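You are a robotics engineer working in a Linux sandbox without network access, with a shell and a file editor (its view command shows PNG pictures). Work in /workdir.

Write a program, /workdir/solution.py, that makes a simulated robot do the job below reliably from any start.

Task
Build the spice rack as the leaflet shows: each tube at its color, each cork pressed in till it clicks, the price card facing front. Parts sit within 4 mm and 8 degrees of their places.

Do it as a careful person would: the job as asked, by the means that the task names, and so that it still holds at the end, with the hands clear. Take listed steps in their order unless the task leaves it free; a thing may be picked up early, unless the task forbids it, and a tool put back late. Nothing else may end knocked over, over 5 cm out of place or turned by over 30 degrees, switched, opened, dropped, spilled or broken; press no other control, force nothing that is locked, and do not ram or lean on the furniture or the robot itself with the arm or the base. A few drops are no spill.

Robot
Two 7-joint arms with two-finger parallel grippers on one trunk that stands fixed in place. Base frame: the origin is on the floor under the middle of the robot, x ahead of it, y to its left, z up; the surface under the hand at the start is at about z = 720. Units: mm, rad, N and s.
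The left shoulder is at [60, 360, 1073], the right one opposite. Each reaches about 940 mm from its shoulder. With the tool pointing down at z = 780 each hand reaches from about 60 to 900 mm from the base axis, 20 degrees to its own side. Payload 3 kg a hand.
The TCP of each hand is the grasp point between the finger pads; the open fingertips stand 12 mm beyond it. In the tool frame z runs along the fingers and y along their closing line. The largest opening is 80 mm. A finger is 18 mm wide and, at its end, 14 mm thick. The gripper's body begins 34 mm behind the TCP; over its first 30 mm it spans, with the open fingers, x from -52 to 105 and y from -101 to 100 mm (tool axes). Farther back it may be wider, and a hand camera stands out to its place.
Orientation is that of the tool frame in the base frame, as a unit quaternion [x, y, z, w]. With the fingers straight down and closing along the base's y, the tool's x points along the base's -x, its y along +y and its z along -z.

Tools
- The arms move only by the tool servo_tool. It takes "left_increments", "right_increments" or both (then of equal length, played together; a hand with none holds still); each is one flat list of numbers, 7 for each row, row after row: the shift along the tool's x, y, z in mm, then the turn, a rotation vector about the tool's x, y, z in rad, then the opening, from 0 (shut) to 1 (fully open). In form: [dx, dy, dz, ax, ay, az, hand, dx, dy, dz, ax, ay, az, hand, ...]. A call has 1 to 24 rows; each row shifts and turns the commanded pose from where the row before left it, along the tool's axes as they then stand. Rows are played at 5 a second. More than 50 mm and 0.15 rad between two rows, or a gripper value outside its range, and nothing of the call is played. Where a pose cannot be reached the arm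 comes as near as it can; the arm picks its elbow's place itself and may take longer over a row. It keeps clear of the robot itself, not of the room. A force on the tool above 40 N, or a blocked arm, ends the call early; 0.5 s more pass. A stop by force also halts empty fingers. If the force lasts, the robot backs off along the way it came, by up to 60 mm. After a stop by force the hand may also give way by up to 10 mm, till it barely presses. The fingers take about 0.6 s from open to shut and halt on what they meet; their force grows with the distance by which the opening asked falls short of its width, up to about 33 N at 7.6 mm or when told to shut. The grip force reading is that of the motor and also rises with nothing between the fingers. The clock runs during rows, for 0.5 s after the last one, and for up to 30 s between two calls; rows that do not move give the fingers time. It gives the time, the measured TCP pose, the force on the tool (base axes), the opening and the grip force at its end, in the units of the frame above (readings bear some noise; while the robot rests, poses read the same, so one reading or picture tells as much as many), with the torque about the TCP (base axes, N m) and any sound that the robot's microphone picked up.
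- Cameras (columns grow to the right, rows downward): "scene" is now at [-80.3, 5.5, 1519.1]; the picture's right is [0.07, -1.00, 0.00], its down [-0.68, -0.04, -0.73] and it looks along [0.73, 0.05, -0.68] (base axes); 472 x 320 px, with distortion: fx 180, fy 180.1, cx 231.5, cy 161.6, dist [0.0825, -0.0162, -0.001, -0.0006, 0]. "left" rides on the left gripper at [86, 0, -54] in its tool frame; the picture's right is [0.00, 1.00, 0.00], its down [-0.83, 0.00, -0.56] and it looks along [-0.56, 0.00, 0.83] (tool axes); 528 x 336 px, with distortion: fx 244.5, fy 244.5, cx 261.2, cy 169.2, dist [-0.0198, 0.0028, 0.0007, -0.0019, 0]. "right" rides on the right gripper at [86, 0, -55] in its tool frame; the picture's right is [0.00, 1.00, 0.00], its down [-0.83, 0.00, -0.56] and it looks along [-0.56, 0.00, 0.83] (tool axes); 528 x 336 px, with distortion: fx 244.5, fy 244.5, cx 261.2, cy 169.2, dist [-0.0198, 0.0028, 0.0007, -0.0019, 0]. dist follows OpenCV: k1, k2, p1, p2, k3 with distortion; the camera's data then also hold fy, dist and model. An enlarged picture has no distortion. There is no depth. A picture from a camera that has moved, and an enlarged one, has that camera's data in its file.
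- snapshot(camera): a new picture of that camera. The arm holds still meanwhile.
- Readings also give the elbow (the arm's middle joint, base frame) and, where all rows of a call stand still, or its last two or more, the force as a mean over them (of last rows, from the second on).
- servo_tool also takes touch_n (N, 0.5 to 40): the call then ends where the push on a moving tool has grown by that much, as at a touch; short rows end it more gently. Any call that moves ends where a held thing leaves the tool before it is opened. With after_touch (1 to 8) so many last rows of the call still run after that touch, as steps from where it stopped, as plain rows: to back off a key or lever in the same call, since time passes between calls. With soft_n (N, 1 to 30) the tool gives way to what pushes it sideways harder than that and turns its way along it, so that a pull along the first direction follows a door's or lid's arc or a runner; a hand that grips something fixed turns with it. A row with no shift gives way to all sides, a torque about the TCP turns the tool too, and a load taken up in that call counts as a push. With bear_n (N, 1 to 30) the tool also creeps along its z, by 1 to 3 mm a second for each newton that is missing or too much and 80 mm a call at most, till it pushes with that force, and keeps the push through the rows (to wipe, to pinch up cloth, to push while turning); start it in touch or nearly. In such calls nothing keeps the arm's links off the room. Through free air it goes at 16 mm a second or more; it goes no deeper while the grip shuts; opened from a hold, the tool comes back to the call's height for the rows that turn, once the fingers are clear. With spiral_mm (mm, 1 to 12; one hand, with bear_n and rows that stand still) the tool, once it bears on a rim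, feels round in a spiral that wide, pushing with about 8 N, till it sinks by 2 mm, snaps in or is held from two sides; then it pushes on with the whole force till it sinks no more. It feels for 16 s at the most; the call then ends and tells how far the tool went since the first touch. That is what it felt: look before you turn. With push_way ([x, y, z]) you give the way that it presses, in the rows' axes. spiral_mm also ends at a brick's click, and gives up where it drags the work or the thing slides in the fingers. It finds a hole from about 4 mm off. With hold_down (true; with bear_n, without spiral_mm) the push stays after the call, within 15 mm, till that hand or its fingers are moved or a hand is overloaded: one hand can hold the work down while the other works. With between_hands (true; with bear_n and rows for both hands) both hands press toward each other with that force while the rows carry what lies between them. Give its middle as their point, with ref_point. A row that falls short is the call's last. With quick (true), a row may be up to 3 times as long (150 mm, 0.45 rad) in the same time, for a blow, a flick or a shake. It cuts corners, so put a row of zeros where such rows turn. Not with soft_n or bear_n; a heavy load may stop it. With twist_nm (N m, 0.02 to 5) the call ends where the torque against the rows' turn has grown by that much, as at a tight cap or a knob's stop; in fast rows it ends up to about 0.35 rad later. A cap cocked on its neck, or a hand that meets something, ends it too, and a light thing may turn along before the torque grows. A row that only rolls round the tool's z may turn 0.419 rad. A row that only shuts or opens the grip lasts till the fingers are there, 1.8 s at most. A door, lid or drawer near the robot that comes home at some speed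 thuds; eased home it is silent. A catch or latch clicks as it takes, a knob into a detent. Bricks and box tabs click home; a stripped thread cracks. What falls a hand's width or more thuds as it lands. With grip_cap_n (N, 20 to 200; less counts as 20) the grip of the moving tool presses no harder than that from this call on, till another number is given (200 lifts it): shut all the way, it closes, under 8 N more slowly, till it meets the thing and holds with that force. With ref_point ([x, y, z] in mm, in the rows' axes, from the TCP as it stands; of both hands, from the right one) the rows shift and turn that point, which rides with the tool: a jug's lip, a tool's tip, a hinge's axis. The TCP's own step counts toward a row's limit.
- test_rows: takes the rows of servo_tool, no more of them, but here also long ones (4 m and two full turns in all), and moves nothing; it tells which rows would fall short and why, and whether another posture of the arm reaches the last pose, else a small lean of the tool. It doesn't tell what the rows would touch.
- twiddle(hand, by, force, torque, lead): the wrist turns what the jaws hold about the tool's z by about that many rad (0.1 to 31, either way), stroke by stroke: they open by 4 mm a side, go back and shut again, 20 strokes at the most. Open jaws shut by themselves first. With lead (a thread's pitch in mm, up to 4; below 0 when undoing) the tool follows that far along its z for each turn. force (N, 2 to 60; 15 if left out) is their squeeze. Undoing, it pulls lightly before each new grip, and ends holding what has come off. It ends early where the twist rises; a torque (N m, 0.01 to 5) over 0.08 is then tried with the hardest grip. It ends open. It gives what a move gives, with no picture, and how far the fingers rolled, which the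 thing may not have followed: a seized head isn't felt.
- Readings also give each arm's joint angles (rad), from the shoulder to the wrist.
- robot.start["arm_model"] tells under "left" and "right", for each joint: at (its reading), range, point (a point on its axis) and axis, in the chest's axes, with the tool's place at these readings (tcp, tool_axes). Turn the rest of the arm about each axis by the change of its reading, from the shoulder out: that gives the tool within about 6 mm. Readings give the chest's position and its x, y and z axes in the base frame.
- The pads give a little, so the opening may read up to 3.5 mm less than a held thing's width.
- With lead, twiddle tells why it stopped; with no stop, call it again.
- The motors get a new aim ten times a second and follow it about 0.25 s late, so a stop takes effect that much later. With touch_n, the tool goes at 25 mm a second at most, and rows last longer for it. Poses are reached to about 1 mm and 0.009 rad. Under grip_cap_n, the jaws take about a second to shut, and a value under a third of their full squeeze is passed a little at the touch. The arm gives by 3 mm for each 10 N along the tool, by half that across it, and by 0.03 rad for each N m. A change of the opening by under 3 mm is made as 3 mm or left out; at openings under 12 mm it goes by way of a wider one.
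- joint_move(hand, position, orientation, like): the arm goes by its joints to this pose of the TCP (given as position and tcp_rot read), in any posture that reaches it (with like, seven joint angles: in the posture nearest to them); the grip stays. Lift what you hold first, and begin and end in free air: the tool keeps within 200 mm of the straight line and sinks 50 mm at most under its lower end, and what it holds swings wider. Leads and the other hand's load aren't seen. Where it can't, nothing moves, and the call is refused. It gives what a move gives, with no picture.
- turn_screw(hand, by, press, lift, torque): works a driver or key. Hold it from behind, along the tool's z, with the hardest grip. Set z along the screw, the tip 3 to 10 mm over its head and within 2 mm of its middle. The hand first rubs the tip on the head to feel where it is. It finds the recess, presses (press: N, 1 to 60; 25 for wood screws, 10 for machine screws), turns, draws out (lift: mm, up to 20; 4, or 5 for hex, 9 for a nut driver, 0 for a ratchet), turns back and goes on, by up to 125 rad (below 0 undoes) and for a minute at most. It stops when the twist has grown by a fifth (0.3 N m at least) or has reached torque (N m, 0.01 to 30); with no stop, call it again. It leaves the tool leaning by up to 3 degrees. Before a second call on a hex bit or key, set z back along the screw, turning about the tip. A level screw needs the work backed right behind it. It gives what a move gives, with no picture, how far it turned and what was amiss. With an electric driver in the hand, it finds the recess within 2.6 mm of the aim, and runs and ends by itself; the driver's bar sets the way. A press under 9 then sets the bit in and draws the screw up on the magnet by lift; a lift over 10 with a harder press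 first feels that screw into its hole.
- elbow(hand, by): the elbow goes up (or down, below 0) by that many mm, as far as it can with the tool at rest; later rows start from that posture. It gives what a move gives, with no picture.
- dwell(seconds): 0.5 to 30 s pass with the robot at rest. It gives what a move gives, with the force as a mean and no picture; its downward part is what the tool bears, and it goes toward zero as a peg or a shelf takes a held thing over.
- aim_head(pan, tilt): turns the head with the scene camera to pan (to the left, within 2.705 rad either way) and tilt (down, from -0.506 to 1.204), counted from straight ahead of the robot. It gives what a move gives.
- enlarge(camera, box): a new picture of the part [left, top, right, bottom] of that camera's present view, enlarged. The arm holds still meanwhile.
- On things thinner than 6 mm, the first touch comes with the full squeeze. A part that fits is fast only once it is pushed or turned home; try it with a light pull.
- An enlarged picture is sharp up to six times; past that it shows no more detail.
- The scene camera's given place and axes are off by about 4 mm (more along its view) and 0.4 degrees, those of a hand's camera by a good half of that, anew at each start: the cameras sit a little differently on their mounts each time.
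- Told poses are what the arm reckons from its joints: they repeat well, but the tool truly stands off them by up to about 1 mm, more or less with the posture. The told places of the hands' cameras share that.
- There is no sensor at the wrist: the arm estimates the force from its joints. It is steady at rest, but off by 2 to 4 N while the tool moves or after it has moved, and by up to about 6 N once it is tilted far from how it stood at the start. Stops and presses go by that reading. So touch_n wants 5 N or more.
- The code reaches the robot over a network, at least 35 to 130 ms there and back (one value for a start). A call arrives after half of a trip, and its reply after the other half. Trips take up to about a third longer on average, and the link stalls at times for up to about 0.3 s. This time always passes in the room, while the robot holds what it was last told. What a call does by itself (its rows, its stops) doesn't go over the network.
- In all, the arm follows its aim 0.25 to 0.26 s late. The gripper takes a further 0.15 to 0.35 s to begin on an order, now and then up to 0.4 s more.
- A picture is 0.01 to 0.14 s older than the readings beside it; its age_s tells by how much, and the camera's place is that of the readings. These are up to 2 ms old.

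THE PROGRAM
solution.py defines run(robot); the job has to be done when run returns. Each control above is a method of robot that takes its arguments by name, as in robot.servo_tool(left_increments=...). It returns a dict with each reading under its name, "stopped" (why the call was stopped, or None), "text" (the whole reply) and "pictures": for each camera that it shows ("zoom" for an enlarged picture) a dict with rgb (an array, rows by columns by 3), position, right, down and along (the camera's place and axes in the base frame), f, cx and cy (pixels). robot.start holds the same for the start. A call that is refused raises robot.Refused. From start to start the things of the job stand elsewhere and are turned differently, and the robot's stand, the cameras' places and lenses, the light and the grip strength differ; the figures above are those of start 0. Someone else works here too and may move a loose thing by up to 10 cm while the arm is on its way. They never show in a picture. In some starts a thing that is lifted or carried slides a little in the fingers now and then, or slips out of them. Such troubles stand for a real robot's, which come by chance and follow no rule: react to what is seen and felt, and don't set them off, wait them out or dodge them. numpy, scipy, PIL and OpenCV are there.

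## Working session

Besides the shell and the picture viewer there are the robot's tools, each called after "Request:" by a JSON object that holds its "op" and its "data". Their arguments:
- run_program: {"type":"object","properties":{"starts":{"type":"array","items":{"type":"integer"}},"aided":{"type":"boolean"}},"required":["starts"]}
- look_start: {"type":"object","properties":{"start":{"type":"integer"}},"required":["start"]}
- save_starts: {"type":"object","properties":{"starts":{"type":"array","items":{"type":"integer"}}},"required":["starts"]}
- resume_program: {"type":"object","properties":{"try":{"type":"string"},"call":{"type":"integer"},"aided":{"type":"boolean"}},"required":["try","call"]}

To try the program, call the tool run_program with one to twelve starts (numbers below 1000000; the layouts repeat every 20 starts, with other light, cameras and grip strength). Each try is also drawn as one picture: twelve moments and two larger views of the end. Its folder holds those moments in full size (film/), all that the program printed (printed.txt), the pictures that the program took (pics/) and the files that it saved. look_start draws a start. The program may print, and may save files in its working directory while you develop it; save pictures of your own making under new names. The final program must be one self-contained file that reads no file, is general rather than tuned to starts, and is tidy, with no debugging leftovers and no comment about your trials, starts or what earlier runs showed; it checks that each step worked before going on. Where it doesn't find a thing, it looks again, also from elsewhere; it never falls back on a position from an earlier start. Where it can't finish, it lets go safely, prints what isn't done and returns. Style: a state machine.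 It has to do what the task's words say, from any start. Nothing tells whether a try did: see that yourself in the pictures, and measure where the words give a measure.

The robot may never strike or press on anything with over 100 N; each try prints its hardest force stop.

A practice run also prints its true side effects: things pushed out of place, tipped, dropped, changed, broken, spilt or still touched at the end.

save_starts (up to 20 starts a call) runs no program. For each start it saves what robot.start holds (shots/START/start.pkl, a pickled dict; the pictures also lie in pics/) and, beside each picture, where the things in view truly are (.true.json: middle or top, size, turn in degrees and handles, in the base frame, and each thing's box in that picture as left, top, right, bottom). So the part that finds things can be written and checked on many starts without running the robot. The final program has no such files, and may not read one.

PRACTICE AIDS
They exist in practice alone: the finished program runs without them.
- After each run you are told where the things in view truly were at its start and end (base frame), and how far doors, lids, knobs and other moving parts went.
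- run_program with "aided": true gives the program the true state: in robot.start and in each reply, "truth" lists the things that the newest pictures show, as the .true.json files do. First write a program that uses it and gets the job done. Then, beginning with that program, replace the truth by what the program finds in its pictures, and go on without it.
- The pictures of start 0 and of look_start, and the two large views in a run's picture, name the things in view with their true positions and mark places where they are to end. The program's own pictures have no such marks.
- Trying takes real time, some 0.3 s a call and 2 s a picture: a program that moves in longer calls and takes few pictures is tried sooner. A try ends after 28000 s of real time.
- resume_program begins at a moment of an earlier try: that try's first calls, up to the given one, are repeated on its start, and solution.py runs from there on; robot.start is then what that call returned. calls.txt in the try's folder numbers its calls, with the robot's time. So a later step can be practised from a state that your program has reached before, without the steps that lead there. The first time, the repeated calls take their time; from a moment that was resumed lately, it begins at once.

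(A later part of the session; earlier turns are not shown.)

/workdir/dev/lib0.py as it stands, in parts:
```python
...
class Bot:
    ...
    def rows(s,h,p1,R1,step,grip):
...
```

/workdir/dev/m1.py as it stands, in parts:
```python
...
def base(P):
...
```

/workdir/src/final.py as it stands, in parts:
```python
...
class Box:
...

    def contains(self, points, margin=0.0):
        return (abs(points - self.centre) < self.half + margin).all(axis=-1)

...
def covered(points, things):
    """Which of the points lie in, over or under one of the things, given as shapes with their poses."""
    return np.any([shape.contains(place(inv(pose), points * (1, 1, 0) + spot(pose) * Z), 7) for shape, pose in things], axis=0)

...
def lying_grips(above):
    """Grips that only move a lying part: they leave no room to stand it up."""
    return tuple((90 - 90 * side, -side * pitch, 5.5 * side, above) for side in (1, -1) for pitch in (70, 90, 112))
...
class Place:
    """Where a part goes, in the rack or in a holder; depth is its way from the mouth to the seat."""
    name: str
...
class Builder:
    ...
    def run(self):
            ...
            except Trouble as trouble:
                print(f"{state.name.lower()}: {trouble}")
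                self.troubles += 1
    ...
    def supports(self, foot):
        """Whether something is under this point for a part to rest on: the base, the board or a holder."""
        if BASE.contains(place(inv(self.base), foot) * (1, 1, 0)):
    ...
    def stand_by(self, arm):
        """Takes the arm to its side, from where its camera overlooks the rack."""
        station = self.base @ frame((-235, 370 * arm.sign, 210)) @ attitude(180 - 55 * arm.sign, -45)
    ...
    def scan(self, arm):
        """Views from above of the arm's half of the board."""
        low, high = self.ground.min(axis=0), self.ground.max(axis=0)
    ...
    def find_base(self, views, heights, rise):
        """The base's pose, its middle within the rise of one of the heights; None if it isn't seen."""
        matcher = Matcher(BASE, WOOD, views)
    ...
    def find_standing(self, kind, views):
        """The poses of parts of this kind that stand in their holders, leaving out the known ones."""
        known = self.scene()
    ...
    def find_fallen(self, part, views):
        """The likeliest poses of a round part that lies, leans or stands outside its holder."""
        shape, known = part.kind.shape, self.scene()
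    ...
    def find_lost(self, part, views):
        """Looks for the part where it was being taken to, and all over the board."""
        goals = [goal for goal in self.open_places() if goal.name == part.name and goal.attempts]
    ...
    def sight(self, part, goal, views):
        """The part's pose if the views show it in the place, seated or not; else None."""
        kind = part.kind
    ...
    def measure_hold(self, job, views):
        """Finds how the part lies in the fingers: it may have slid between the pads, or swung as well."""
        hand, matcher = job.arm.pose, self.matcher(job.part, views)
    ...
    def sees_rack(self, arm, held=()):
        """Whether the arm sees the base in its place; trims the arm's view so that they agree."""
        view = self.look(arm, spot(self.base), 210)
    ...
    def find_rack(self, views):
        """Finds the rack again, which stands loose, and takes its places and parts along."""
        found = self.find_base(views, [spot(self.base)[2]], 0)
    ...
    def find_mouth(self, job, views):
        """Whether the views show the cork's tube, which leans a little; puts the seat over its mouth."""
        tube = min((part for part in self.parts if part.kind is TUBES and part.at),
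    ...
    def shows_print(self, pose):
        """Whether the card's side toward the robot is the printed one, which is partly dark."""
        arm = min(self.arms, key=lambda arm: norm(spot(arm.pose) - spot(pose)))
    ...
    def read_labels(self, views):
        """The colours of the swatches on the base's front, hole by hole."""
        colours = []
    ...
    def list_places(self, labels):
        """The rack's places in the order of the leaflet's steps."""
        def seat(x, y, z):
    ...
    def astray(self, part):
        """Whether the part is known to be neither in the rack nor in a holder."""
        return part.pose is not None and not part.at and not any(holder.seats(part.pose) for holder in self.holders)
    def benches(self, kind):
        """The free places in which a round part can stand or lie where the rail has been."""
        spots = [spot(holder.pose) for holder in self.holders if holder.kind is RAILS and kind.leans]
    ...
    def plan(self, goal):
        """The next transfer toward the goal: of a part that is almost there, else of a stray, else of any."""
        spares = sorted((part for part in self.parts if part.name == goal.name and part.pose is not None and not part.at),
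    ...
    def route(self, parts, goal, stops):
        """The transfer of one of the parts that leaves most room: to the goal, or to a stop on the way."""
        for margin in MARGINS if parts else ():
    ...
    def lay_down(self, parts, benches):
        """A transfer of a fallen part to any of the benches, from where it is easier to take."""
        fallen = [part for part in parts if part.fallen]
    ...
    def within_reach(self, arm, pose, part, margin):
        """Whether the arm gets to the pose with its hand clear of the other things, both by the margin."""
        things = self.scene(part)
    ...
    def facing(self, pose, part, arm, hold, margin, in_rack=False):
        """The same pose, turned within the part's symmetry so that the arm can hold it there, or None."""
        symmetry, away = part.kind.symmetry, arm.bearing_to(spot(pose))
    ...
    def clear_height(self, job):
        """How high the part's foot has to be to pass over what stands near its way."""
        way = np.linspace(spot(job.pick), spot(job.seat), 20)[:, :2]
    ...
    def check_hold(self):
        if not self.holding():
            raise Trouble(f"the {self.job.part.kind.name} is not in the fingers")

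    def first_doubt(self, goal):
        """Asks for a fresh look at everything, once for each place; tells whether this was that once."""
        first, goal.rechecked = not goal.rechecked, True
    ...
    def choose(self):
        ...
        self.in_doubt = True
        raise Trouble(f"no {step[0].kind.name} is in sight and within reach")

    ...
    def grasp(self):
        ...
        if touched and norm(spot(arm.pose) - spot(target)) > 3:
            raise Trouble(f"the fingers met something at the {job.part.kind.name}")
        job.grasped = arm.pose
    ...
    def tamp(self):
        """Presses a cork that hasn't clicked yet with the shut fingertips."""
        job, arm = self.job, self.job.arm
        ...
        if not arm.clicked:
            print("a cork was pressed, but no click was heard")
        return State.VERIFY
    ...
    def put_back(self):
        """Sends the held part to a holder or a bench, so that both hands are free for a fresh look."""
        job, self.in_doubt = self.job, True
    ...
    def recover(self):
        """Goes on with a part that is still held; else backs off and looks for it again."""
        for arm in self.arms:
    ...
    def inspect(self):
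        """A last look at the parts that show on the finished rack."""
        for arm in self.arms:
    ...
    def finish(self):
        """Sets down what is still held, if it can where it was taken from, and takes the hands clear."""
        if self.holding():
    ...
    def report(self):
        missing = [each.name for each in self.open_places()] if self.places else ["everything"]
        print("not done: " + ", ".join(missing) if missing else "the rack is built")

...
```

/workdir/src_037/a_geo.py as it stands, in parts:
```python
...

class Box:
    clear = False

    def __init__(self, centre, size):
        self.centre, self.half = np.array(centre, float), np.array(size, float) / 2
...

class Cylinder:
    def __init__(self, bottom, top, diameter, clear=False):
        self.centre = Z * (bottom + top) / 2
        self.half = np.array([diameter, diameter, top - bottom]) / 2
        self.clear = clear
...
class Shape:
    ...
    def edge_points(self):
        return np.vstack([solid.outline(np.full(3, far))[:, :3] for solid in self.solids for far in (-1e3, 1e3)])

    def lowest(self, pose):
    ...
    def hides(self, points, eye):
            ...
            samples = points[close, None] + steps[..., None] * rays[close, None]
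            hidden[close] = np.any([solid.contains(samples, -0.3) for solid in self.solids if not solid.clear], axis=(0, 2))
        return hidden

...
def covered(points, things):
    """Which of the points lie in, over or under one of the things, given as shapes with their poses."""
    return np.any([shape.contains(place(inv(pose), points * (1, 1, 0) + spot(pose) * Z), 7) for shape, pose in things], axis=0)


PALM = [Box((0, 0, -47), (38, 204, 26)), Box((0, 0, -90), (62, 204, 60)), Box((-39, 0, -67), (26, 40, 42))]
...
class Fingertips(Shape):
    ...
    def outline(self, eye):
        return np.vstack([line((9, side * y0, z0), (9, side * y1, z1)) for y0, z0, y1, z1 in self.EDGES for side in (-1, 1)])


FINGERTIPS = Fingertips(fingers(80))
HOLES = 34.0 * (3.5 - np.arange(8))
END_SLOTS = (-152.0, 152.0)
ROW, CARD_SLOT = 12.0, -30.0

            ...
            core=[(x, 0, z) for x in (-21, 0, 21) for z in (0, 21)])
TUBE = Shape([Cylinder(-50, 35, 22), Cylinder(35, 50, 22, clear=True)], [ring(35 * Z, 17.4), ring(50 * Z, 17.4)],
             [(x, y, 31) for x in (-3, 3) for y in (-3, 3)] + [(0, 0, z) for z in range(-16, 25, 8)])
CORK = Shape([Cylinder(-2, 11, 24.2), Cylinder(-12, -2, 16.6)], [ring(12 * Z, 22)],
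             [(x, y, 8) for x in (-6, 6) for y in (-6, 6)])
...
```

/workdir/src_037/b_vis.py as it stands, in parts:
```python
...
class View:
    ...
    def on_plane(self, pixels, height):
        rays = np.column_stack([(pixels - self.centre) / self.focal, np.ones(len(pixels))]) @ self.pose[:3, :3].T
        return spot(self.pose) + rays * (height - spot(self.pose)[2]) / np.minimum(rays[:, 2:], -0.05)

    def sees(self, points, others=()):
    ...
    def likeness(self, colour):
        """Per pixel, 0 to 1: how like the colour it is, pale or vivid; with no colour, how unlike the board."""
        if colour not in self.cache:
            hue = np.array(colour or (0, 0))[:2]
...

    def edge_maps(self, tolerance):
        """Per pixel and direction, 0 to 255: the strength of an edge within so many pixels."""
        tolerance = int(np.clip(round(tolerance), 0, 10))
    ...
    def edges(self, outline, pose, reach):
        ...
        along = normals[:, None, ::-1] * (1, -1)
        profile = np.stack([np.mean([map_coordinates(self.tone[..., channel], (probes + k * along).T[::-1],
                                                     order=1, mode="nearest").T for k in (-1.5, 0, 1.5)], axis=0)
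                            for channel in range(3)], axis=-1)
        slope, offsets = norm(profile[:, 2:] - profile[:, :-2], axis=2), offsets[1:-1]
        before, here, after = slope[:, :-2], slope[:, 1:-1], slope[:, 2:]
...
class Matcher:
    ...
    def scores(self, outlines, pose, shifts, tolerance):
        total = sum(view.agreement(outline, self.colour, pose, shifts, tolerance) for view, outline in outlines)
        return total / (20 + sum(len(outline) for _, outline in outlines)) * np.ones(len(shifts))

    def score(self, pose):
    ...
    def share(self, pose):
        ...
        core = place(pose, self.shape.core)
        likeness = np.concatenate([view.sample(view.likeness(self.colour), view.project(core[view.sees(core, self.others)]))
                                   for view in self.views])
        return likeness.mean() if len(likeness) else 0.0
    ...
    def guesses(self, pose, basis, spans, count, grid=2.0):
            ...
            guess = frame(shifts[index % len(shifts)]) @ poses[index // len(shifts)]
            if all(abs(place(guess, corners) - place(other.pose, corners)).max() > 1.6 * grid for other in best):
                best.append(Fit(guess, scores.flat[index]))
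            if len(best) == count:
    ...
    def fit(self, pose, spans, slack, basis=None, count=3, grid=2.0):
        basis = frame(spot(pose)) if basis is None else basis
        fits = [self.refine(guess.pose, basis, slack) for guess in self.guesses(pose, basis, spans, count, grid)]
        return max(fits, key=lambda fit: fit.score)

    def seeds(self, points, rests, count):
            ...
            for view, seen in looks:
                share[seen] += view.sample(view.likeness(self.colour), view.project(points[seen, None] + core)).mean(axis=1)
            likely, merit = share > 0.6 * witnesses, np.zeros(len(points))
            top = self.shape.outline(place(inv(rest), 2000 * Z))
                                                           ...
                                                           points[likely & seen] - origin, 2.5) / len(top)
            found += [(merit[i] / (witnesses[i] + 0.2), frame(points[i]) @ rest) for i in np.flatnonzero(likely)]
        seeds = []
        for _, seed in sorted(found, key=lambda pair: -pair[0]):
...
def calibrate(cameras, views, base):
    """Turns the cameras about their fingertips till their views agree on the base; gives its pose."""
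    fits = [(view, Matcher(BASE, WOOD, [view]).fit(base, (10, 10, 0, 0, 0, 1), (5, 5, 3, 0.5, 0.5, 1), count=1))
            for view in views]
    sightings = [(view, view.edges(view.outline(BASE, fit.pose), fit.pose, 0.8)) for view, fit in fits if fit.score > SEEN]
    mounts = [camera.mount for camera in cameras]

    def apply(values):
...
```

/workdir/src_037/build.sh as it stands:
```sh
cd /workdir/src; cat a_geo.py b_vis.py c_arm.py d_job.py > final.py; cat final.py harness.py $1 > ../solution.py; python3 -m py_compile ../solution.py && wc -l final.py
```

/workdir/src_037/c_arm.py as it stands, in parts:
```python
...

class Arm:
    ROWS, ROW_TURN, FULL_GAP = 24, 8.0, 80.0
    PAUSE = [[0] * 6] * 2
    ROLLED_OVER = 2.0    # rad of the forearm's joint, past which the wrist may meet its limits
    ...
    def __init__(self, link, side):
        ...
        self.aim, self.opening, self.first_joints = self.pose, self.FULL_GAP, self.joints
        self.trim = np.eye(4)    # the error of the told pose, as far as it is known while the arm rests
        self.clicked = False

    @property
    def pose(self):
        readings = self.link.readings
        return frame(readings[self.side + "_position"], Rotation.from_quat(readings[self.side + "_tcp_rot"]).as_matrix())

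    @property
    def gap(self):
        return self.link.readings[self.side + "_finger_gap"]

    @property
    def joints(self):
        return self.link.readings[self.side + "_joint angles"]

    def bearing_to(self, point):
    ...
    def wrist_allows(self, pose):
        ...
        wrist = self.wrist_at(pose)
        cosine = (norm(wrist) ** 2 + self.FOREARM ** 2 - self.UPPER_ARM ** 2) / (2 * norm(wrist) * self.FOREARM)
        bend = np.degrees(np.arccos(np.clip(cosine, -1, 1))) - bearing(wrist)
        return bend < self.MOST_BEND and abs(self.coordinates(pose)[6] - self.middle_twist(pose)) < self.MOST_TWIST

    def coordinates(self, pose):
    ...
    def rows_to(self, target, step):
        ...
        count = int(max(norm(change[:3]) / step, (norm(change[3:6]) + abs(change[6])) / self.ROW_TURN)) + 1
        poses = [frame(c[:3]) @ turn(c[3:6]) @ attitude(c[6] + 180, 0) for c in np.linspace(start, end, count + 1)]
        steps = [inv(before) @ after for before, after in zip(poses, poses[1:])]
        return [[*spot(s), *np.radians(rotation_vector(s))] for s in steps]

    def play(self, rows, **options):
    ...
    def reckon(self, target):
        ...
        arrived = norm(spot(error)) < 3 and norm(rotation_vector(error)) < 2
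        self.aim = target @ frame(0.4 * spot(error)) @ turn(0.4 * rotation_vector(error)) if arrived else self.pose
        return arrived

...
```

```bash
cd /workdir; cat > /tmp/tidy1.py <<'EOF'
exec(open('/workdir/dev/sub.py').read())
A,B,C,D='a_geo.py','b_vis.py','c_arm.py','d_job.py'
sub(A,'''        return np.vstack([solid.outline(np.full(3, far))[:, :3] for solid in self.solids for far in (-1e3, 1e3)])
''','''        eyes = np.full(3, -1e3), np.full(3, 1e3)
        return np.vstack([solid.outline(eye)[:, :3] for solid in self.solids for eye in eyes])
''')
sub(A,'''            hidden[close] = np.any([solid.contains(samples, -0.3) for solid in self.solids if not solid.clear], axis=(0, 2))
''','''            inside = [solid.contains(samples, -0.3) for solid in self.solids if not solid.clear]
            hidden[close] = np.any(inside, axis=(0, 2))
''')
sub(A,'''    return np.any([shape.contains(place(inv(pose), points * (1, 1, 0) + spot(pose) * Z), 7) for shape, pose in things], axis=0)
''','''    return np.any([shape.contains(place(inv(pose), points * (1, 1, 0) + spot(pose) * Z), 7)
                   for shape, pose in things], axis=0)
''')
sub(A,'''        return np.vstack([line((9, side * y0, z0), (9, side * y1, z1)) for y0, z0, y1, z1 in self.EDGES for side in (-1, 1)])
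''','''        return np.vstack([line((9, side * y0, z0), (9, side * y1, z1))
                          for y0, z0, y1, z1 in self.EDGES for side in (-1, 1)])
''')
sub(A,'''TUBE = Shape([Cylinder(-50, 35, 22), Cylinder(35, 50, 22, clear=True)], [ring(35 * Z, 17.4), ring(50 * Z, 17.4)],
''','''TUBE = Shape([Cylinder(-50, 35, 22), Cylinder(35, 50, 22, clear=True)],
             [ring(35 * Z, 17.4), ring(50 * Z, 17.4)],
''')
sub(A,'''class Box:
    clear = False
''','''class Box:
    """A solid block; its outline is what an eye at some point sees of its edges."""
    clear = False
''')
sub(A,'''class Cylinder:
''','''class Cylinder:
    """A solid round the z axis; a clear one hides nothing and has no colour."""

''')
sub(A,'''FINGERTIPS = Fingertips(fingers(80))
HOLES''','''FINGERTIPS = Fingertips(fingers(80))

# The kit's parts, each about its own middle, with x away from the rack's front and z up.
HOLES''')

sub(B,'''        rays = np.column_stack([(pixels - self.centre) / self.focal, np.ones(len(pixels))]) @ self.pose[:3, :3].T
        return spot(self.pose) + rays * (height - spot(self.pose)[2]) / np.minimum(rays[:, 2:], -0.05)
''','''        local = np.column_stack([(pixels - self.centre) / self.focal, np.ones(len(pixels))])
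        rays = local @ self.pose[:3, :3].T
        return spot(self.pose) + rays * (height - spot(self.pose)[2]) / np.minimum(rays[:, 2:], -0.05)
''')
sub(B,'''        """Per pixel, 0 to 1: how like the colour it is, pale or vivid; with no colour, how unlike the board."""
''','''        """Per pixel, 0 to 1: how like the colour it is, pale or vivid; with none, how unlike the board."""
''')
sub(B,'''    def edge_maps(self, tolerance):
''','''    def likeness_at(self, colour, points):
        return self.sample(self.likeness(colour), self.project(points))

    def tone_at(self, pixels):
        return np.stack([map_coordinates(channel, pixels.T[::-1], order=1, mode="nearest").T
                         for channel in np.moveaxis(self.tone, 2, 0)], axis=-1)

    def edge_maps(self, tolerance):
''')
between(B,'''        profile = np.stack([np.mean([map''','''        slope, offsets =''','''        profile = np.mean([self.tone_at(probes + k * along) for k in (-1.5, 0, 1.5)], axis=0)
''')
sub(B,'''        total = sum(view.agreement(outline, self.colour, pose, shifts, tolerance) for view, outline in outlines)
        return total / (20 + sum(len(outline) for _, outline in outlines)) * np.ones(len(shifts))
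''','''        total = sum(view.agreement(rows, self.colour, pose, shifts, tolerance) for view, rows in outlines)
        return total / (20 + sum(len(rows) for _, rows in outlines)) * np.ones(len(shifts))
''')
sub(B,'''        likeness = np.concatenate([view.sample(view.likeness(self.colour), view.project(core[view.sees(core, self.others)]))
''','''        likeness = np.concatenate([view.likeness_at(self.colour, core[view.sees(core, self.others)])
''')
sub(B,'''            if all(abs(place(guess, corners) - place(other.pose, corners)).max() > 1.6 * grid for other in best):
''','''            gaps = [abs(place(guess, corners) - place(other.pose, corners)).max() for other in best]
            if all(gap > 1.6 * grid for gap in gaps):
''')
sub(B,'''        basis = frame(spot(pose)) if basis is None else basis
        fits = [self.refine(guess.pose, basis, slack) for guess in self.guesses(pose, basis, spans, count, grid)]
        return max(fits, key=lambda fit: fit.score)
''','''        """The best of the refined guesses; the basis is the room's axes at the pose, unless given."""
        basis = frame(spot(pose)) if basis is None else basis
        guesses = self.guesses(pose, basis, spans, count, grid)
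        return max((self.refine(guess.pose, basis, slack) for guess in guesses), key=lambda fit: fit.score)
''')
sub(B,'''                share[seen] += view.sample(view.likeness(self.colour), view.project(points[seen, None] + core)).mean(axis=1)
''','''                share[seen] += view.likeness_at(self.colour, points[seen, None] + core).mean(axis=1)
''')
sub(B,'''            found += [(merit[i] / (witnesses[i] + 0.2), frame(points[i]) @ rest) for i in np.flatnonzero(likely)]
''','''            merit /= witnesses + 0.2
            found += [(merit[index], frame(points[index]) @ rest) for index in np.flatnonzero(likely)]
''')
sub(B,'''    fits = [(view, Matcher(BASE, WOOD, [view]).fit(base, (10, 10, 0, 0, 0, 1), (5, 5, 3, 0.5, 0.5, 1), count=1))
            for view in views]
    sightings = [(view, view.edges(view.outline(BASE, fit.pose), fit.pose, 0.8)) for view, fit in fits if fit.score > SEEN]
    mounts = [camera.mount for camera in cameras]
''','''    sightings, mounts = [], [camera.mount for camera in cameras]
    for view in views:
        fit = Matcher(BASE, WOOD, [view]).fit(base, (10, 10, 0, 0, 0, 1), (5, 5, 3, 0.5, 0.5, 1), count=1)
        if fit.score > SEEN:
            sightings.append((view, view.edges(view.outline(BASE, fit.pose), fit.pose, 0.8)))
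''')

sub(C,'''        readings = self.link.readings
        return frame(readings[self.side + "_position"], Rotation.from_quat(readings[self.side + "_tcp_rot"]).as_matrix())

    @property
    def gap(self):
        return self.link.readings[self.side + "_finger_gap"]

    @property
    def joints(self):
        return self.link.readings[self.side + "_joint angles"]
''','''        return frame(self.reading("position"), Rotation.from_quat(self.reading("tcp_rot")).as_matrix())

    @property
    def gap(self):
        return self.reading("finger_gap")

    @property
    def joints(self):
        return self.reading("joint angles")
''')
sub(C,'''        self.clicked = False

    @property
''','''        self.clicked = False

    def reading(self, name):
        return self.link.readings[f"{self.side}_{name}"]

    @property
''')
sub(C,'''class Arm:
''','''class Arm:
    """One arm with its gripper and camera; its aim is the pose that it was last told to take."""
''')
sub(C,'''        cosine = (norm(wrist) ** 2 + self.FOREARM ** 2 - self.UPPER_ARM ** 2) / (2 * norm(wrist) * self.FOREARM)
        bend = np.degrees(np.arccos(np.clip(cosine, -1, 1))) - bearing(wrist)
        return bend < self.MOST_BEND and abs(self.coordinates(pose)[6] - self.middle_twist(pose)) < self.MOST_TWIST
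''','''        stretch = norm(wrist)
        cosine = (stretch ** 2 + self.FOREARM ** 2 - self.UPPER_ARM ** 2) / (2 * stretch * self.FOREARM)
        bend = np.degrees(np.arccos(np.clip(cosine, -1, 1))) - bearing(wrist)
        twist = self.coordinates(pose)[6] - self.middle_twist(pose)
        return bend < self.MOST_BEND and abs(twist) < self.MOST_TWIST
''')
sub(C,'''        poses = [frame(c[:3]) @ turn(c[3:6]) @ attitude(c[6] + 180, 0) for c in np.linspace(start, end, count + 1)]
        steps = [inv(before) @ after for before, after in zip(poses, poses[1:])]
        return [[*spot(s), *np.radians(rotation_vector(s))] for s in steps]
''','''        way = np.linspace(start, end, count + 1)
        poses = [frame(point[:3]) @ turn(point[3:6]) @ attitude(point[6] + 180, 0) for point in way]
        moves = [inv(before) @ after for before, after in zip(poses, poses[1:])]
        return [[*spot(move), *np.radians(rotation_vector(move))] for move in moves]
''')
sub(C,'''        self.trim = np.eye(4)
        for first in range(0, len(rows), self.ROWS):
            flat = [float(v) for row in rows[first:first + self.ROWS] for v in (*row, self.opening / self.FULL_GAP)]
''','''        self.trim, hand = np.eye(4), self.opening / self.FULL_GAP
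        for first in range(0, len(rows), self.ROWS):
            flat = [float(value) for row in rows[first:first + self.ROWS] for value in (*row, hand)]
''')
sub(C,'''        self.aim = target @ frame(0.4 * spot(error)) @ turn(0.4 * rotation_vector(error)) if arrived else self.pose
''','''        drift = frame(0.4 * spot(error)) @ turn(0.4 * rotation_vector(error))
        self.aim = target @ drift if arrived else self.pose
''')
EOF
python3 /tmp/tidy1.py && sh src/build.sh
```

```text
1499 final.py
```

```bash
cd /workdir; cat > src/d_job.py <<'EOF'
# ---------------------------------------------------------------- the kit

@dataclass(frozen=True)
class Kind:
    name: str
    shape: Shape
    count: int
    width: float           # between the pads
    room: float            # beside each pad as the fingers come and go
    sunk: float            # how deep it stands in its holder
    symmetry: float        # the least turn about the vertical that leaves it looking the same; 0 if round
    grips: tuple           # heading against the part, pitch, and the grasp point ahead of and above its middle
    leans: tuple = ()      # in which a round part comes to rest after a fall
    rescues: tuple = ()    # the grips for a part that has fallen over, its x axis up

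    @cached_property
    def fingertips(self):
        return Shape(fingers(self.width + 2 * self.room)[::2])


def lying_grips(above):
    """Grips that only move a lying part: they leave no room to stand it up."""
    return tuple((90 - 90 * side, -side * pitch, 5.5 * side, above)
                 for side in (1, -1) for pitch in (70, 90, 112))


ENDS = Kind("end", END, count=2, width=12, room=10, sunk=12, symmetry=180,
            grips=((0, 12, 2, 24), (0, 40, -10, 16)))
RAILS = Kind("rail", RAIL, count=1, width=52, room=10, sunk=0, symmetry=180,
             grips=((-90, 25, 0, 4), (90, 25, 0, 4)))
TUBES = Kind("tube", TUBE, count=8, width=22, room=5, sunk=26, symmetry=0,
             grips=((0, 30, -3, 42),),
             leans=(0, 90), rescues=((0, -45, 5.5, 42), *lying_grips(0)))
CORKS = Kind("cork", CORK, count=8, width=24, room=5, sunk=10, symmetry=0,
             grips=((0, 30, -1.5, 15.5), (0, 36, -2, 15.5), (0, 22, 0, 15.5)),
             leans=(0, 62, 90, 180),
             rescues=((0, -45, 5.5, 14), *lying_grips(7), (0, -135, 1.5, -5), (0, -165, 0, -3)))
CARDS = Kind("card", CARD, count=1, width=60, room=8, sunk=16, symmetry=360,
             grips=((0, 45, -3, 15),))
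COLOURS = {"end": WALNUT, "rail": WOOD, "cork": WOOD, "card": WHITE, **SPICES}


@dataclass(eq=False)
class Place:
    """Where a part goes, in the rack or in a holder; depth is its way from the mouth to the seat."""
    name: str
    kind: Kind
    pose: np.ndarray
    depth: float
    in_rack: bool = True
    attempts: int = 0
    rechecked: bool = False

    @property
    def mouth(self):
        return place(self.pose, (self.kind.shape.low[2] + self.depth) * Z)

    def holds(self, pose, within=15):
        return pose is not None and norm(spot(pose) - spot(self.pose)) < within

    def seats(self, pose):
        return self.holds(pose, 4) and lean_of(pose) < 6


@dataclass(eq=False)
class Part:
    name: str
    kind: Kind
    pose: np.ndarray = None    # None while it is in a hand or lost
    sunk: float = 0.0
    at: Place = None           # its place in the rack, once it is seated there

    @property
    def fallen(self):
        return self.pose is not None and lean_of(self.pose) > UPRIGHT


@dataclass
class Transfer:
    """One part's way, in one hand, from where it is to a place."""
    part: Part
    goal: Place
    arm: Arm
    hold: np.ndarray              # the part in the tool's frame
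    pick: np.ndarray              # the part's pose as it is taken
    seat: np.ndarray              # and as it is to end
    grasped: np.ndarray = None    # the tool's pose as it took the part
    misses: int = 0

    @property
    def corking(self):
        return self.part.kind is CORKS and self.goal.in_rack

    @property
    def held_pose(self):
        return self.arm.pose @ self.hold

    @property
    def load(self):
        return self.part.kind.shape, self.held_pose

    def hand_for(self, pose):
        """The tool's pose that puts the part at this one."""
        return pose @ inv(self.hold)


# ---------------------------------------------------------------- finding things

TABLE_HEIGHT = 720.0
TRAVEL_HEIGHT = 200.0                                       # of the tool over the board
LOOKOUTS = ((540, 220, 1020), (480, 380, 1060), (620, 160, 1060))
SCAN_SPOTS = ((-0.3, 0.68, 0), (0.35, 0.68, 0), (0.3, 0.15, -45), (-0.3, 0.15, -20))
VANTAGES = ((0, 300), (0, 320), (-25, 300), (15, 360))      # the swing and height of one scan after another
SUPPORTS = (0, 13, 26)                                      # heights at which a fallen part may rest


class Finder:
    """Looks at the work, and keeps what is known of the rack, the parts and their holders."""

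    def __init__(self, robot):
        self.link = Link(robot)
        self.arms = [Arm(self.link, "left"), Arm(self.link, "right")]
        self.base = self.ground = None
        self.parts, self.places, self.holders = [], [], []
        self.searches = 0

    @property
    def board(self):
        return spot(self.base)[2] + BASE.low[2]

    def other(self, arm):
        return self.arms[arm is self.arms[0]]

    def open_places(self):
        return [each for each in self.places if all(part.at is not each for part in self.parts)]

    def astray(self, part):
        """Whether the part is known to be neither in the rack nor in a holder."""
        if part.pose is None or part.at:
            return False
        return not any(holder.seats(part.pose) for holder in self.holders)

    def known_parts(self, without=None):
        """The shapes and poses of the parts whose places are known."""
        return [(part.kind.shape, part.pose) for part in self.parts
                if part is not without and part.pose is not None]

    def scene(self, without=None):
        return [(BASE, self.base)] + self.known_parts(without)

    def holder_tops(self):
        return [(HOLDER, frame(holder.mouth)) for holder in self.holders]

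    def supports(self, foot):
        """Whether something is under this point for a part to rest on: the base, the board or a holder."""
        on_base = place(inv(self.base), foot)
        if BASE.contains(on_base * (1, 1, 0)):
            return abs(on_base[2] - BASE.high[2]) < 5
        tops = [spot(pose)[2] for shape, pose in self.holder_tops() if covered(foot, [(shape, pose)])]
        return self.board - 3.5 < foot[2] < max(tops, default=self.board) + 5

    def matcher(self, part, views, floor=-np.inf):
        return Matcher(part.kind.shape, COLOURS[part.name], views, floor, self.known_parts(part))

    def travel(self, arm, target):
        arm.travel(target, self.board + TRAVEL_HEIGHT)

    def stand_by(self, arm):
        """Takes the arm to its side, from where its camera overlooks the rack."""
        station = self.base @ frame((-235, 370 * arm.sign, 210)) @ attitude(180 - 55 * arm.sign, -45)
        if norm(spot(arm.pose) - spot(station)) > 5:
            self.travel(arm, station)

    def look(self, arm, point=None, span=np.inf):
        """A view of so many mm around the point, or of all that the arm's camera sees."""
        point = place(arm.pose, 100 * Z) if point is None else point
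        picture = self.link.picture(arm.side, arm.box_around(point, span))
        hands = [(hand_shape(each.gap), each.pose) for each in self.arms]
        return View(picture, arm.camera, arm.trim @ arm.pose, hands)

    def look_with_both(self, point=None, span=np.inf):
        return [self.look(arm, point, span) for arm in self.arms]

    def look_down(self, arm, point, heading, height):
        point = np.array([point[0], point[1], self.board])
        lens = frame(point + height * Z) @ attitude(heading, 30)
        self.travel(arm, lens @ frame(-spot(arm.camera.mount)))
        return self.look(arm, point, 0.95 * height)

    def scan(self, arm):
        """Views from above of the arm's half of the board."""
        low, high = self.ground.min(axis=0), self.ground.max(axis=0)
        swing, height = VANTAGES[self.searches % len(VANTAGES)]
        views = []
        for ahead, aside, heading in SCAN_SPOTS:
            point = (low + high) / 2 + (high - low) / 2 * (ahead, aside * arm.sign, 0)
            views.append(self.look_down(arm, point, (heading + swing) * arm.sign, height))
        self.stand_by(arm)
        return views

    def find_board(self, views):
        """Learns the board's colour in each camera; gives a grid of the points on it, or None."""
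        corners = []
        for view in views:
            mask = cv2.morphologyEx(view.board_pixels().astype(np.uint8), cv2.MORPH_OPEN, np.ones((5, 5)))
            count, labels, stats, _ = cv2.connectedComponentsWithStats(mask)
            if count < 2 or stats[1:, cv2.CC_STAT_AREA].max() < 0.03 * mask.size:
                return None
            board = labels == 1 + stats[1:, cv2.CC_STAT_AREA].argmax()
            view.camera.board = np.median(view.colours[board], axis=0)
            hull = cv2.convexHull(np.argwhere(board)[:, ::-1])[:, 0]
            corners.extend(view.on_plane(hull, TABLE_HEIGHT + 10))
        (x0, y0, _), (x1, y1, _) = np.min(corners, axis=0), np.max(corners, axis=0)
        return np.array([(x, y, 0) for x in np.arange(x0, x1, 4) for y in np.arange(y0, y1, 4)])

    def find_base(self, views, heights, rise):
        """The base's pose, its middle within the rise of one of the heights; None if it isn't seen."""
        matcher = Matcher(BASE, WOOD, views)
        points = np.vstack([self.ground[::3] + height * Z for height in heights])
        seeds = matcher.seeds(points, [turn(Z, heading) for heading in range(-40, 41, 4)], 5)
        spans, slack = (12, 20, rise, 0, 0, 2), (5, 5, rise / 2, 0, 0, 2)
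        fits = [matcher.fit(seed, spans, slack, count=1, grid=4) for seed in seeds]
        best = max(fits, key=lambda fit: fit.score, default=None)
        return best.pose if best and best.score > SEEN else None

    def find_standing(self, kind, views):
        """The poses of parts of this kind that stand in their holders, leaving out the known ones."""
        known, shape = self.scene(), kind.shape
        foot = self.board + (12 if kind is RAILS else 1)
        points = self.ground[~covered(self.ground, known)] + (foot - shape.low[2]) * Z
        matcher = Matcher(shape, COLOURS.get(kind.name), views, foot + kind.sunk, known)
        spin = np.degrees(8 / shape.high[:2].max())
        rests = [turn(Z, heading) for heading in np.arange(-90, 90, spin)] if kind.symmetry else [np.eye(4)]
        spans = (8, 8, 0, 0, 0, spin if kind.symmetry else 0)
        guesses = [matcher.guesses(seed, frame(spot(seed)), spans, 1)[0].pose
                   for seed in matcher.seeds(points, rests, 5 + 4 * kind.count)]
        slack = (3, 3, 3, 0, 0, 3 if kind.symmetry else 0)
        fits = [matcher.refine(guess, frame(spot(guess)), slack) for guess in guesses]
        poses = []
        for fit in sorted(fits, key=lambda fit: -fit.score):
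            if fit.score > SEEN and not shape.meets_any(fit.pose, known + [(shape, pose) for pose in poses], 4):
                poses.append(fit.pose)
        return poses

    def find_fallen(self, part, views):
        """The likeliest poses of a round part that lies, leans or stands outside its holder."""
        shape, others = part.kind.shape, self.known_parts()
        matcher = Matcher(shape, COLOURS[part.name], views, others=self.scene())

        def rests(lean):
            return [shape.resting(heading, lean) for heading in range(0, 360, 18 if lean % 180 else 360)]

        ground = self.ground[~covered(self.ground, others)]
        points = np.vstack([ground + (self.board + support) * Z for support in SUPPORTS])
        feet = [shape.foot(seed) for lean in (90, 0) for seed in matcher.seeds(points, rests(lean), 6)]
        feet = [foot for n, foot in enumerate(feet) if all(norm(foot - other) > 12 for other in feet[:n])]
        starts = [frame(foot) @ rest for lean in part.kind.leans for rest in rests(lean) for foot in feet]
        guesses = [matcher.guesses(start, frame(spot(start)), (9, 9, 6, 0, 0, 0), 1, grid=3)[0]
                   for start in starts]
        fits = []
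        for guess in sorted(guesses, key=lambda guess: -guess.score)[:8]:
            tilt = 6 * lies(guess.pose)
            spans, slack = (4, 2, 4, 2 * tilt, 3 * tilt, 0), (4, 3, 3, tilt, tilt, 0)
            fits.append(matcher.fit(guess.pose, spans, slack, guess.pose, count=1))
        return [fit.pose for fit in fits if matcher.confirms(fit) and self.supports(shape.foot(fit.pose))
                and not covered(spot(fit.pose), others)]

    def find_lost(self, part, views):
        """Looks for the part where it was being taken to, and all over the board."""
        goals = [goal for goal in self.open_places() if goal.name == part.name and goal.attempts]
        poses = [pose for pose in (self.sight(part, goal, views) for goal in goals) if pose is not None]
        poses += self.find_fallen(part, views) if part.kind.rescues else []
        part.pose, part.sunk = max(poses, key=self.matcher(part, views).score, default=None), 0
        for goal in goals:
            if goal.holds(part.pose):
                part.sunk = goal.depth
                part.at = goal if part.kind is not CORKS and goal.seats(part.pose) else None

    def take_stock(self, views):
        """Looks in the holders for the parts whose places aren't known."""
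        for kind in (RAILS, ENDS, CARDS, CORKS, TUBES):
            missing = [part for part in self.parts if part.kind is kind and part.pose is None]
            poses = self.find_standing(kind, views) if missing else []
            holders = [holder for holder in self.holders if holder.kind is kind]
            if kind.rescues and len(holders) >= kind.count:
                poses = [pose for pose in poses if any(holder.holds(pose, 7) for holder in holders)]
            poses = poses[:len(missing)]
            if not poses:
                continue
            if kind is TUBES:
                by_name = {part.name: part for part in missing}
                colours = [self.spice_colour(pose, views) for pose in poses]
                missing = [by_name[name] for name in name_colours(colours, list(by_name))]
            height = np.median([spot(pose)[2] for pose in poses])
            for part, pose in zip(missing, poses):
                part.pose, part.sunk = raised(pose, height - spot(pose)[2]), kind.sunk
                if kind is CARDS and not self.shows_print(part.pose):
                    part.pose = part.pose @ turn(Z, 180)
                if not any(holder.holds(part.pose) for holder in self.holders):
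                    self.holders.append(Place(kind.name, kind, part.pose, kind.sunk, in_rack=False))

    def sight(self, part, goal, views):
        """The part's pose if the views show it in the place, seated or not; else None."""
        kind = part.kind
        lean, spin = 2 * (kind is not CORKS), 2 * bool(kind.symmetry)
        floor = spot(goal.pose)[2] + kind.shape.low[2] + min(goal.depth, 12) * (kind is not RAILS)
        matcher = self.matcher(part, views, floor)
        fit = matcher.fit(raised(goal.pose, 5), (2, 2, 8, 0, 0, 0), (2, 2, 2, lean, lean, spin))
        return fit.pose if matcher.confirms(fit) else None

    def measure_standing(self, job):
        """The pose of the upright part under the hand; None if it isn't there."""
        part, shape = job.part, job.part.kind.shape
        view = self.look(job.arm, spot(part.pose), 2 * shape.high[:2].max() + 60)
        matcher = self.matcher(part, [view], spot(part.pose)[2] + shape.low[2] + part.sunk)
        spin = 3 if part.kind.symmetry else 0
        fit = matcher.fit(job.pick, (8, 8, 0, 0, 0, spin), (3, 3, 0.5, 0, 0, spin))
        return fit.pose if matcher.confirms(fit) else None

    def measure_fallen(self, job):
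        """The pose of the fallen part under the hand, which may lie end for end; None if it isn't there."""
        part, shape = job.part, job.part.kind.shape
        matcher = self.matcher(part, self.look_with_both(spot(part.pose), 2 * shape.radius + 50))
        fit, other_way = (matcher.fit(pose, (4, 8, 8, 8, 8, 0), (3, 3, 3, 5, 5, 0), pose)
                          for pose in (job.pick, shape.upended(job.pick)))
        if other_way.score > max(fit.score + 0.1, PLAINLY_SEEN):
            return other_way.pose
        return fit.pose if matcher.confirms(fit) else None

    def measure_hold(self, job, views):
        """Finds how the part lies in the fingers: it may have slid between the pads, or swung as well."""
        hand, matcher = job.arm.pose, self.matcher(job.part, views)
        slid = matcher.fit(job.held_pose, (16, 0, 20, 0, 0, 0), (5, 0.5, 5, 0.15, 0, 0.15), hand)
        swung = matcher.fit(job.held_pose, (16, 0, 20, 0, 22, 0), (5, 0.5, 5, 0.15, 5, 0.15), hand)
        fit = swung if swung.score > slid.score + 1.8 / job.part.kind.shape.radius else slid
        if fit.score > SEEN:
            job.hold = inv(hand) @ fit.pose

    def sees_rack(self, arm, held=()):
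        """Whether the arm sees the base in its place; trims the arm's view so that they agree."""
        view = self.look(arm, spot(self.base), 210)
        matcher = Matcher(BASE, WOOD, [view], others=[*self.known_parts(), *held])
        fit = matcher.fit(self.base, (0, 0, 0, 0.8, 0.8, 0), (0, 0, 0, 0.4, 0.4, 0.1), view.pose, count=2)
        if fit.score > PLAINLY_SEEN:
            arm.trim = self.base @ inv(fit.pose) @ arm.trim
        return fit.score > PLAINLY_SEEN

    def find_rack(self, views):
        """Finds the rack again, which stands loose, and takes its places and parts along."""
        found = self.find_base(views, [spot(self.base)[2]], 0)
        if found is not None:
            for each in self.places + [part for part in self.parts if part.at]:
                each.pose = found @ inv(self.base) @ each.pose
            self.base = found

    def find_mouth(self, job, views):
        """Whether the views show the cork's tube, which leans a little; puts the seat over its mouth."""
        tube = min((part for part in self.parts if part.kind is TUBES and part.at),
                   key=lambda part: norm(spot(part.pose) - spot(job.seat)))
        others = [*self.known_parts(tube), job.load]
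        matcher = Matcher(TUBE, COLOURS[tube.name], views, spot(tube.at.pose)[2] + 26, others)
        fit = matcher.fit(tube.at.pose, (4, 4, 1, 0, 0, 0), (3, 3, 0.7, 0, 0, 0), count=6, grid=1)
        if fit.score > SEEN:
            job.goal.pose[:2, 3] = job.seat[:2, 3] = spot(fit.pose)[:2]
        return fit.score > SEEN

    def shows_print(self, pose):
        """Whether the card's side toward the robot is the printed one, which is partly dark."""
        arm = min(self.arms, key=lambda arm: norm(spot(arm.pose) - spot(pose)))
        view = self.look(arm, spot(pose), 100)
        face = place(pose, [(-1.5, y, z) for y in range(-24, 25, 3) for z in range(-4, 19, 2)])
        ink, paper = np.percentile(view.sample(view.colours, view.project(face))[:, 2], (20, 85))
        return ink < paper - 0.3

    def read_labels(self, views):
        """The colours of the swatches on the base's front, hole by hole."""
        colours = []
        for y in HOLES:
            swatch = [(BASE.low[0], y + along, z) for along in range(-10, 11, 2) for z in (3.2, 4, 4.8)]
            points = place(self.base, swatch)
            readings = [view.colour_at(points) for view in views if view.sees(points).all()]
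            if not readings:
                raise Trouble("a swatch on the base is out of sight")
            colours.append(np.mean(readings, axis=0))
        return name_colours(colours, list(SPICES))

    def spice_colour(self, pose, views):
        """The colour of the spice in a tube, from the view that looks most nearly down into it."""
        points = place(pose, TUBE.core[:4])
        whole = [view for view in views if view.sees(points).all()] or views
        return min(whole, key=lambda view: norm((spot(view.pose) - spot(pose))[:2])).colour_at(points)

    def list_places(self, labels):
        """The rack's places in the order of the leaflet's steps."""
        def seat(x, y, z):
            return self.base @ frame((x, y, BASE.high[2] + z))

        holes = dict(zip(labels, HOLES))
        return ([Place("end", ENDS, seat(ROW, y, 25), 11) for y in END_SLOTS]
                + [Place("rail", RAILS, seat(ROW, 0, 54), 11)]
                + [Place(name, TUBES, seat(ROW, holes[name], 38), 70) for name in SPICES]
                + [Place("cork", CORKS, seat(ROW, y, 90), 10) for y in HOLES]
                + [Place("card", CARDS, seat(CARD_SLOT, 0, 13), 12)])


# ---------------------------------------------------------------- planning

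MARGINS = (6, 5, 4, 3, 2, 1)    # of room round the hand, the widest first
BETWEEN_TUBES = (55, 45)        # headings at which the fingers pass the next tubes in the row
# How a round part is put down where the rail has been: how far ahead and aside, its heading and its lean.
BENCH_POSES = ((40, -50, 0, 0), (0, 0, 0, 90), (0, 0, -30, 90), (0, 0, 30, 90),
               (0, 50, 0, 90), (0, 50, 180, 115))


class Planner(Finder):
    """Chooses the part, the arm and the grip, and a stop on the way where no one grip will do."""

    def vacant(self, places):
        return [each for each in places if not each.kind.shape.meets_any(each.pose, self.scene(), 2)]

    def free_holders(self, kind, near):
        free = self.vacant(holder for holder in self.holders if holder.kind is kind)
        return sorted(free, key=lambda holder: norm(spot(holder.pose) - spot(near)))

    def benches(self, kind):
        """The free places in which a round part can stand or lie where the rail has been."""
        spots = [spot(holder.pose) for holder in self.holders if holder.kind is RAILS and kind.leans]
        poses = [frame((x + ahead, y + aside, self.board)) @ kind.shape.resting(heading, lean)
                 for x, y, _ in spots for ahead, aside, heading, lean in BENCH_POSES]
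        return self.vacant(Place(kind.name, kind, pose, 0, in_rack=False) for pose in poses)

    def plan(self, goal):
        """The next transfer toward the goal: of a part that is almost there, else of a stray, else of any."""
        spares = [part for part in self.parts if part.name == goal.name and part.pose is not None and not part.at]
        spares.sort(key=lambda part: abs(spot(inv(goal.pose) @ part.pose)[1]))
        there = [part for part in spares if goal.holds(part.pose)]
        strays = [part for part in spares if self.astray(part)]
        holders, benches = self.free_holders(goal.kind, goal.pose), self.benches(goal.kind)
        if there:
            return self.route(there, goal, holders)
        return (self.route(strays, goal, holders + benches) or self.lay_down(strays, benches)
                or self.route(spares, goal, holders) or self.route(spares, goal, benches))

    def route(self, parts, goal, stops):
        """The transfer of one of the parts that leaves most room: to the goal, or to a stop on the way."""
        for margin in MARGINS if parts else ():
            onward = (stop for stop in stops
                      if self.transfer([Part(goal.name, goal.kind, stop.pose)], goal, margin))
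            for target in itertools.chain([goal], onward):
                job = self.transfer(parts, target, margin)
                if job:
                    return job
        return None

    def lay_down(self, parts, benches):
        """A transfer of a fallen part to any of the benches, from where it is easier to take."""
        fallen = [part for part in parts if part.fallen]
        jobs = (self.transfer(fallen, bench, margin) for margin in MARGINS[::2] for bench in benches)
        return next(filter(None, jobs), None)

    def transfer(self, parts, goal, margin):
        """A transfer by an arm and a grip that reach both one of the parts and the goal, or None."""
        for part in parts:
            from_rack = goal.in_rack and goal.holds(part.pose)
            for arm in sorted(self.arms, key=lambda arm: norm(spot(part.pose) - arm.shoulder)):
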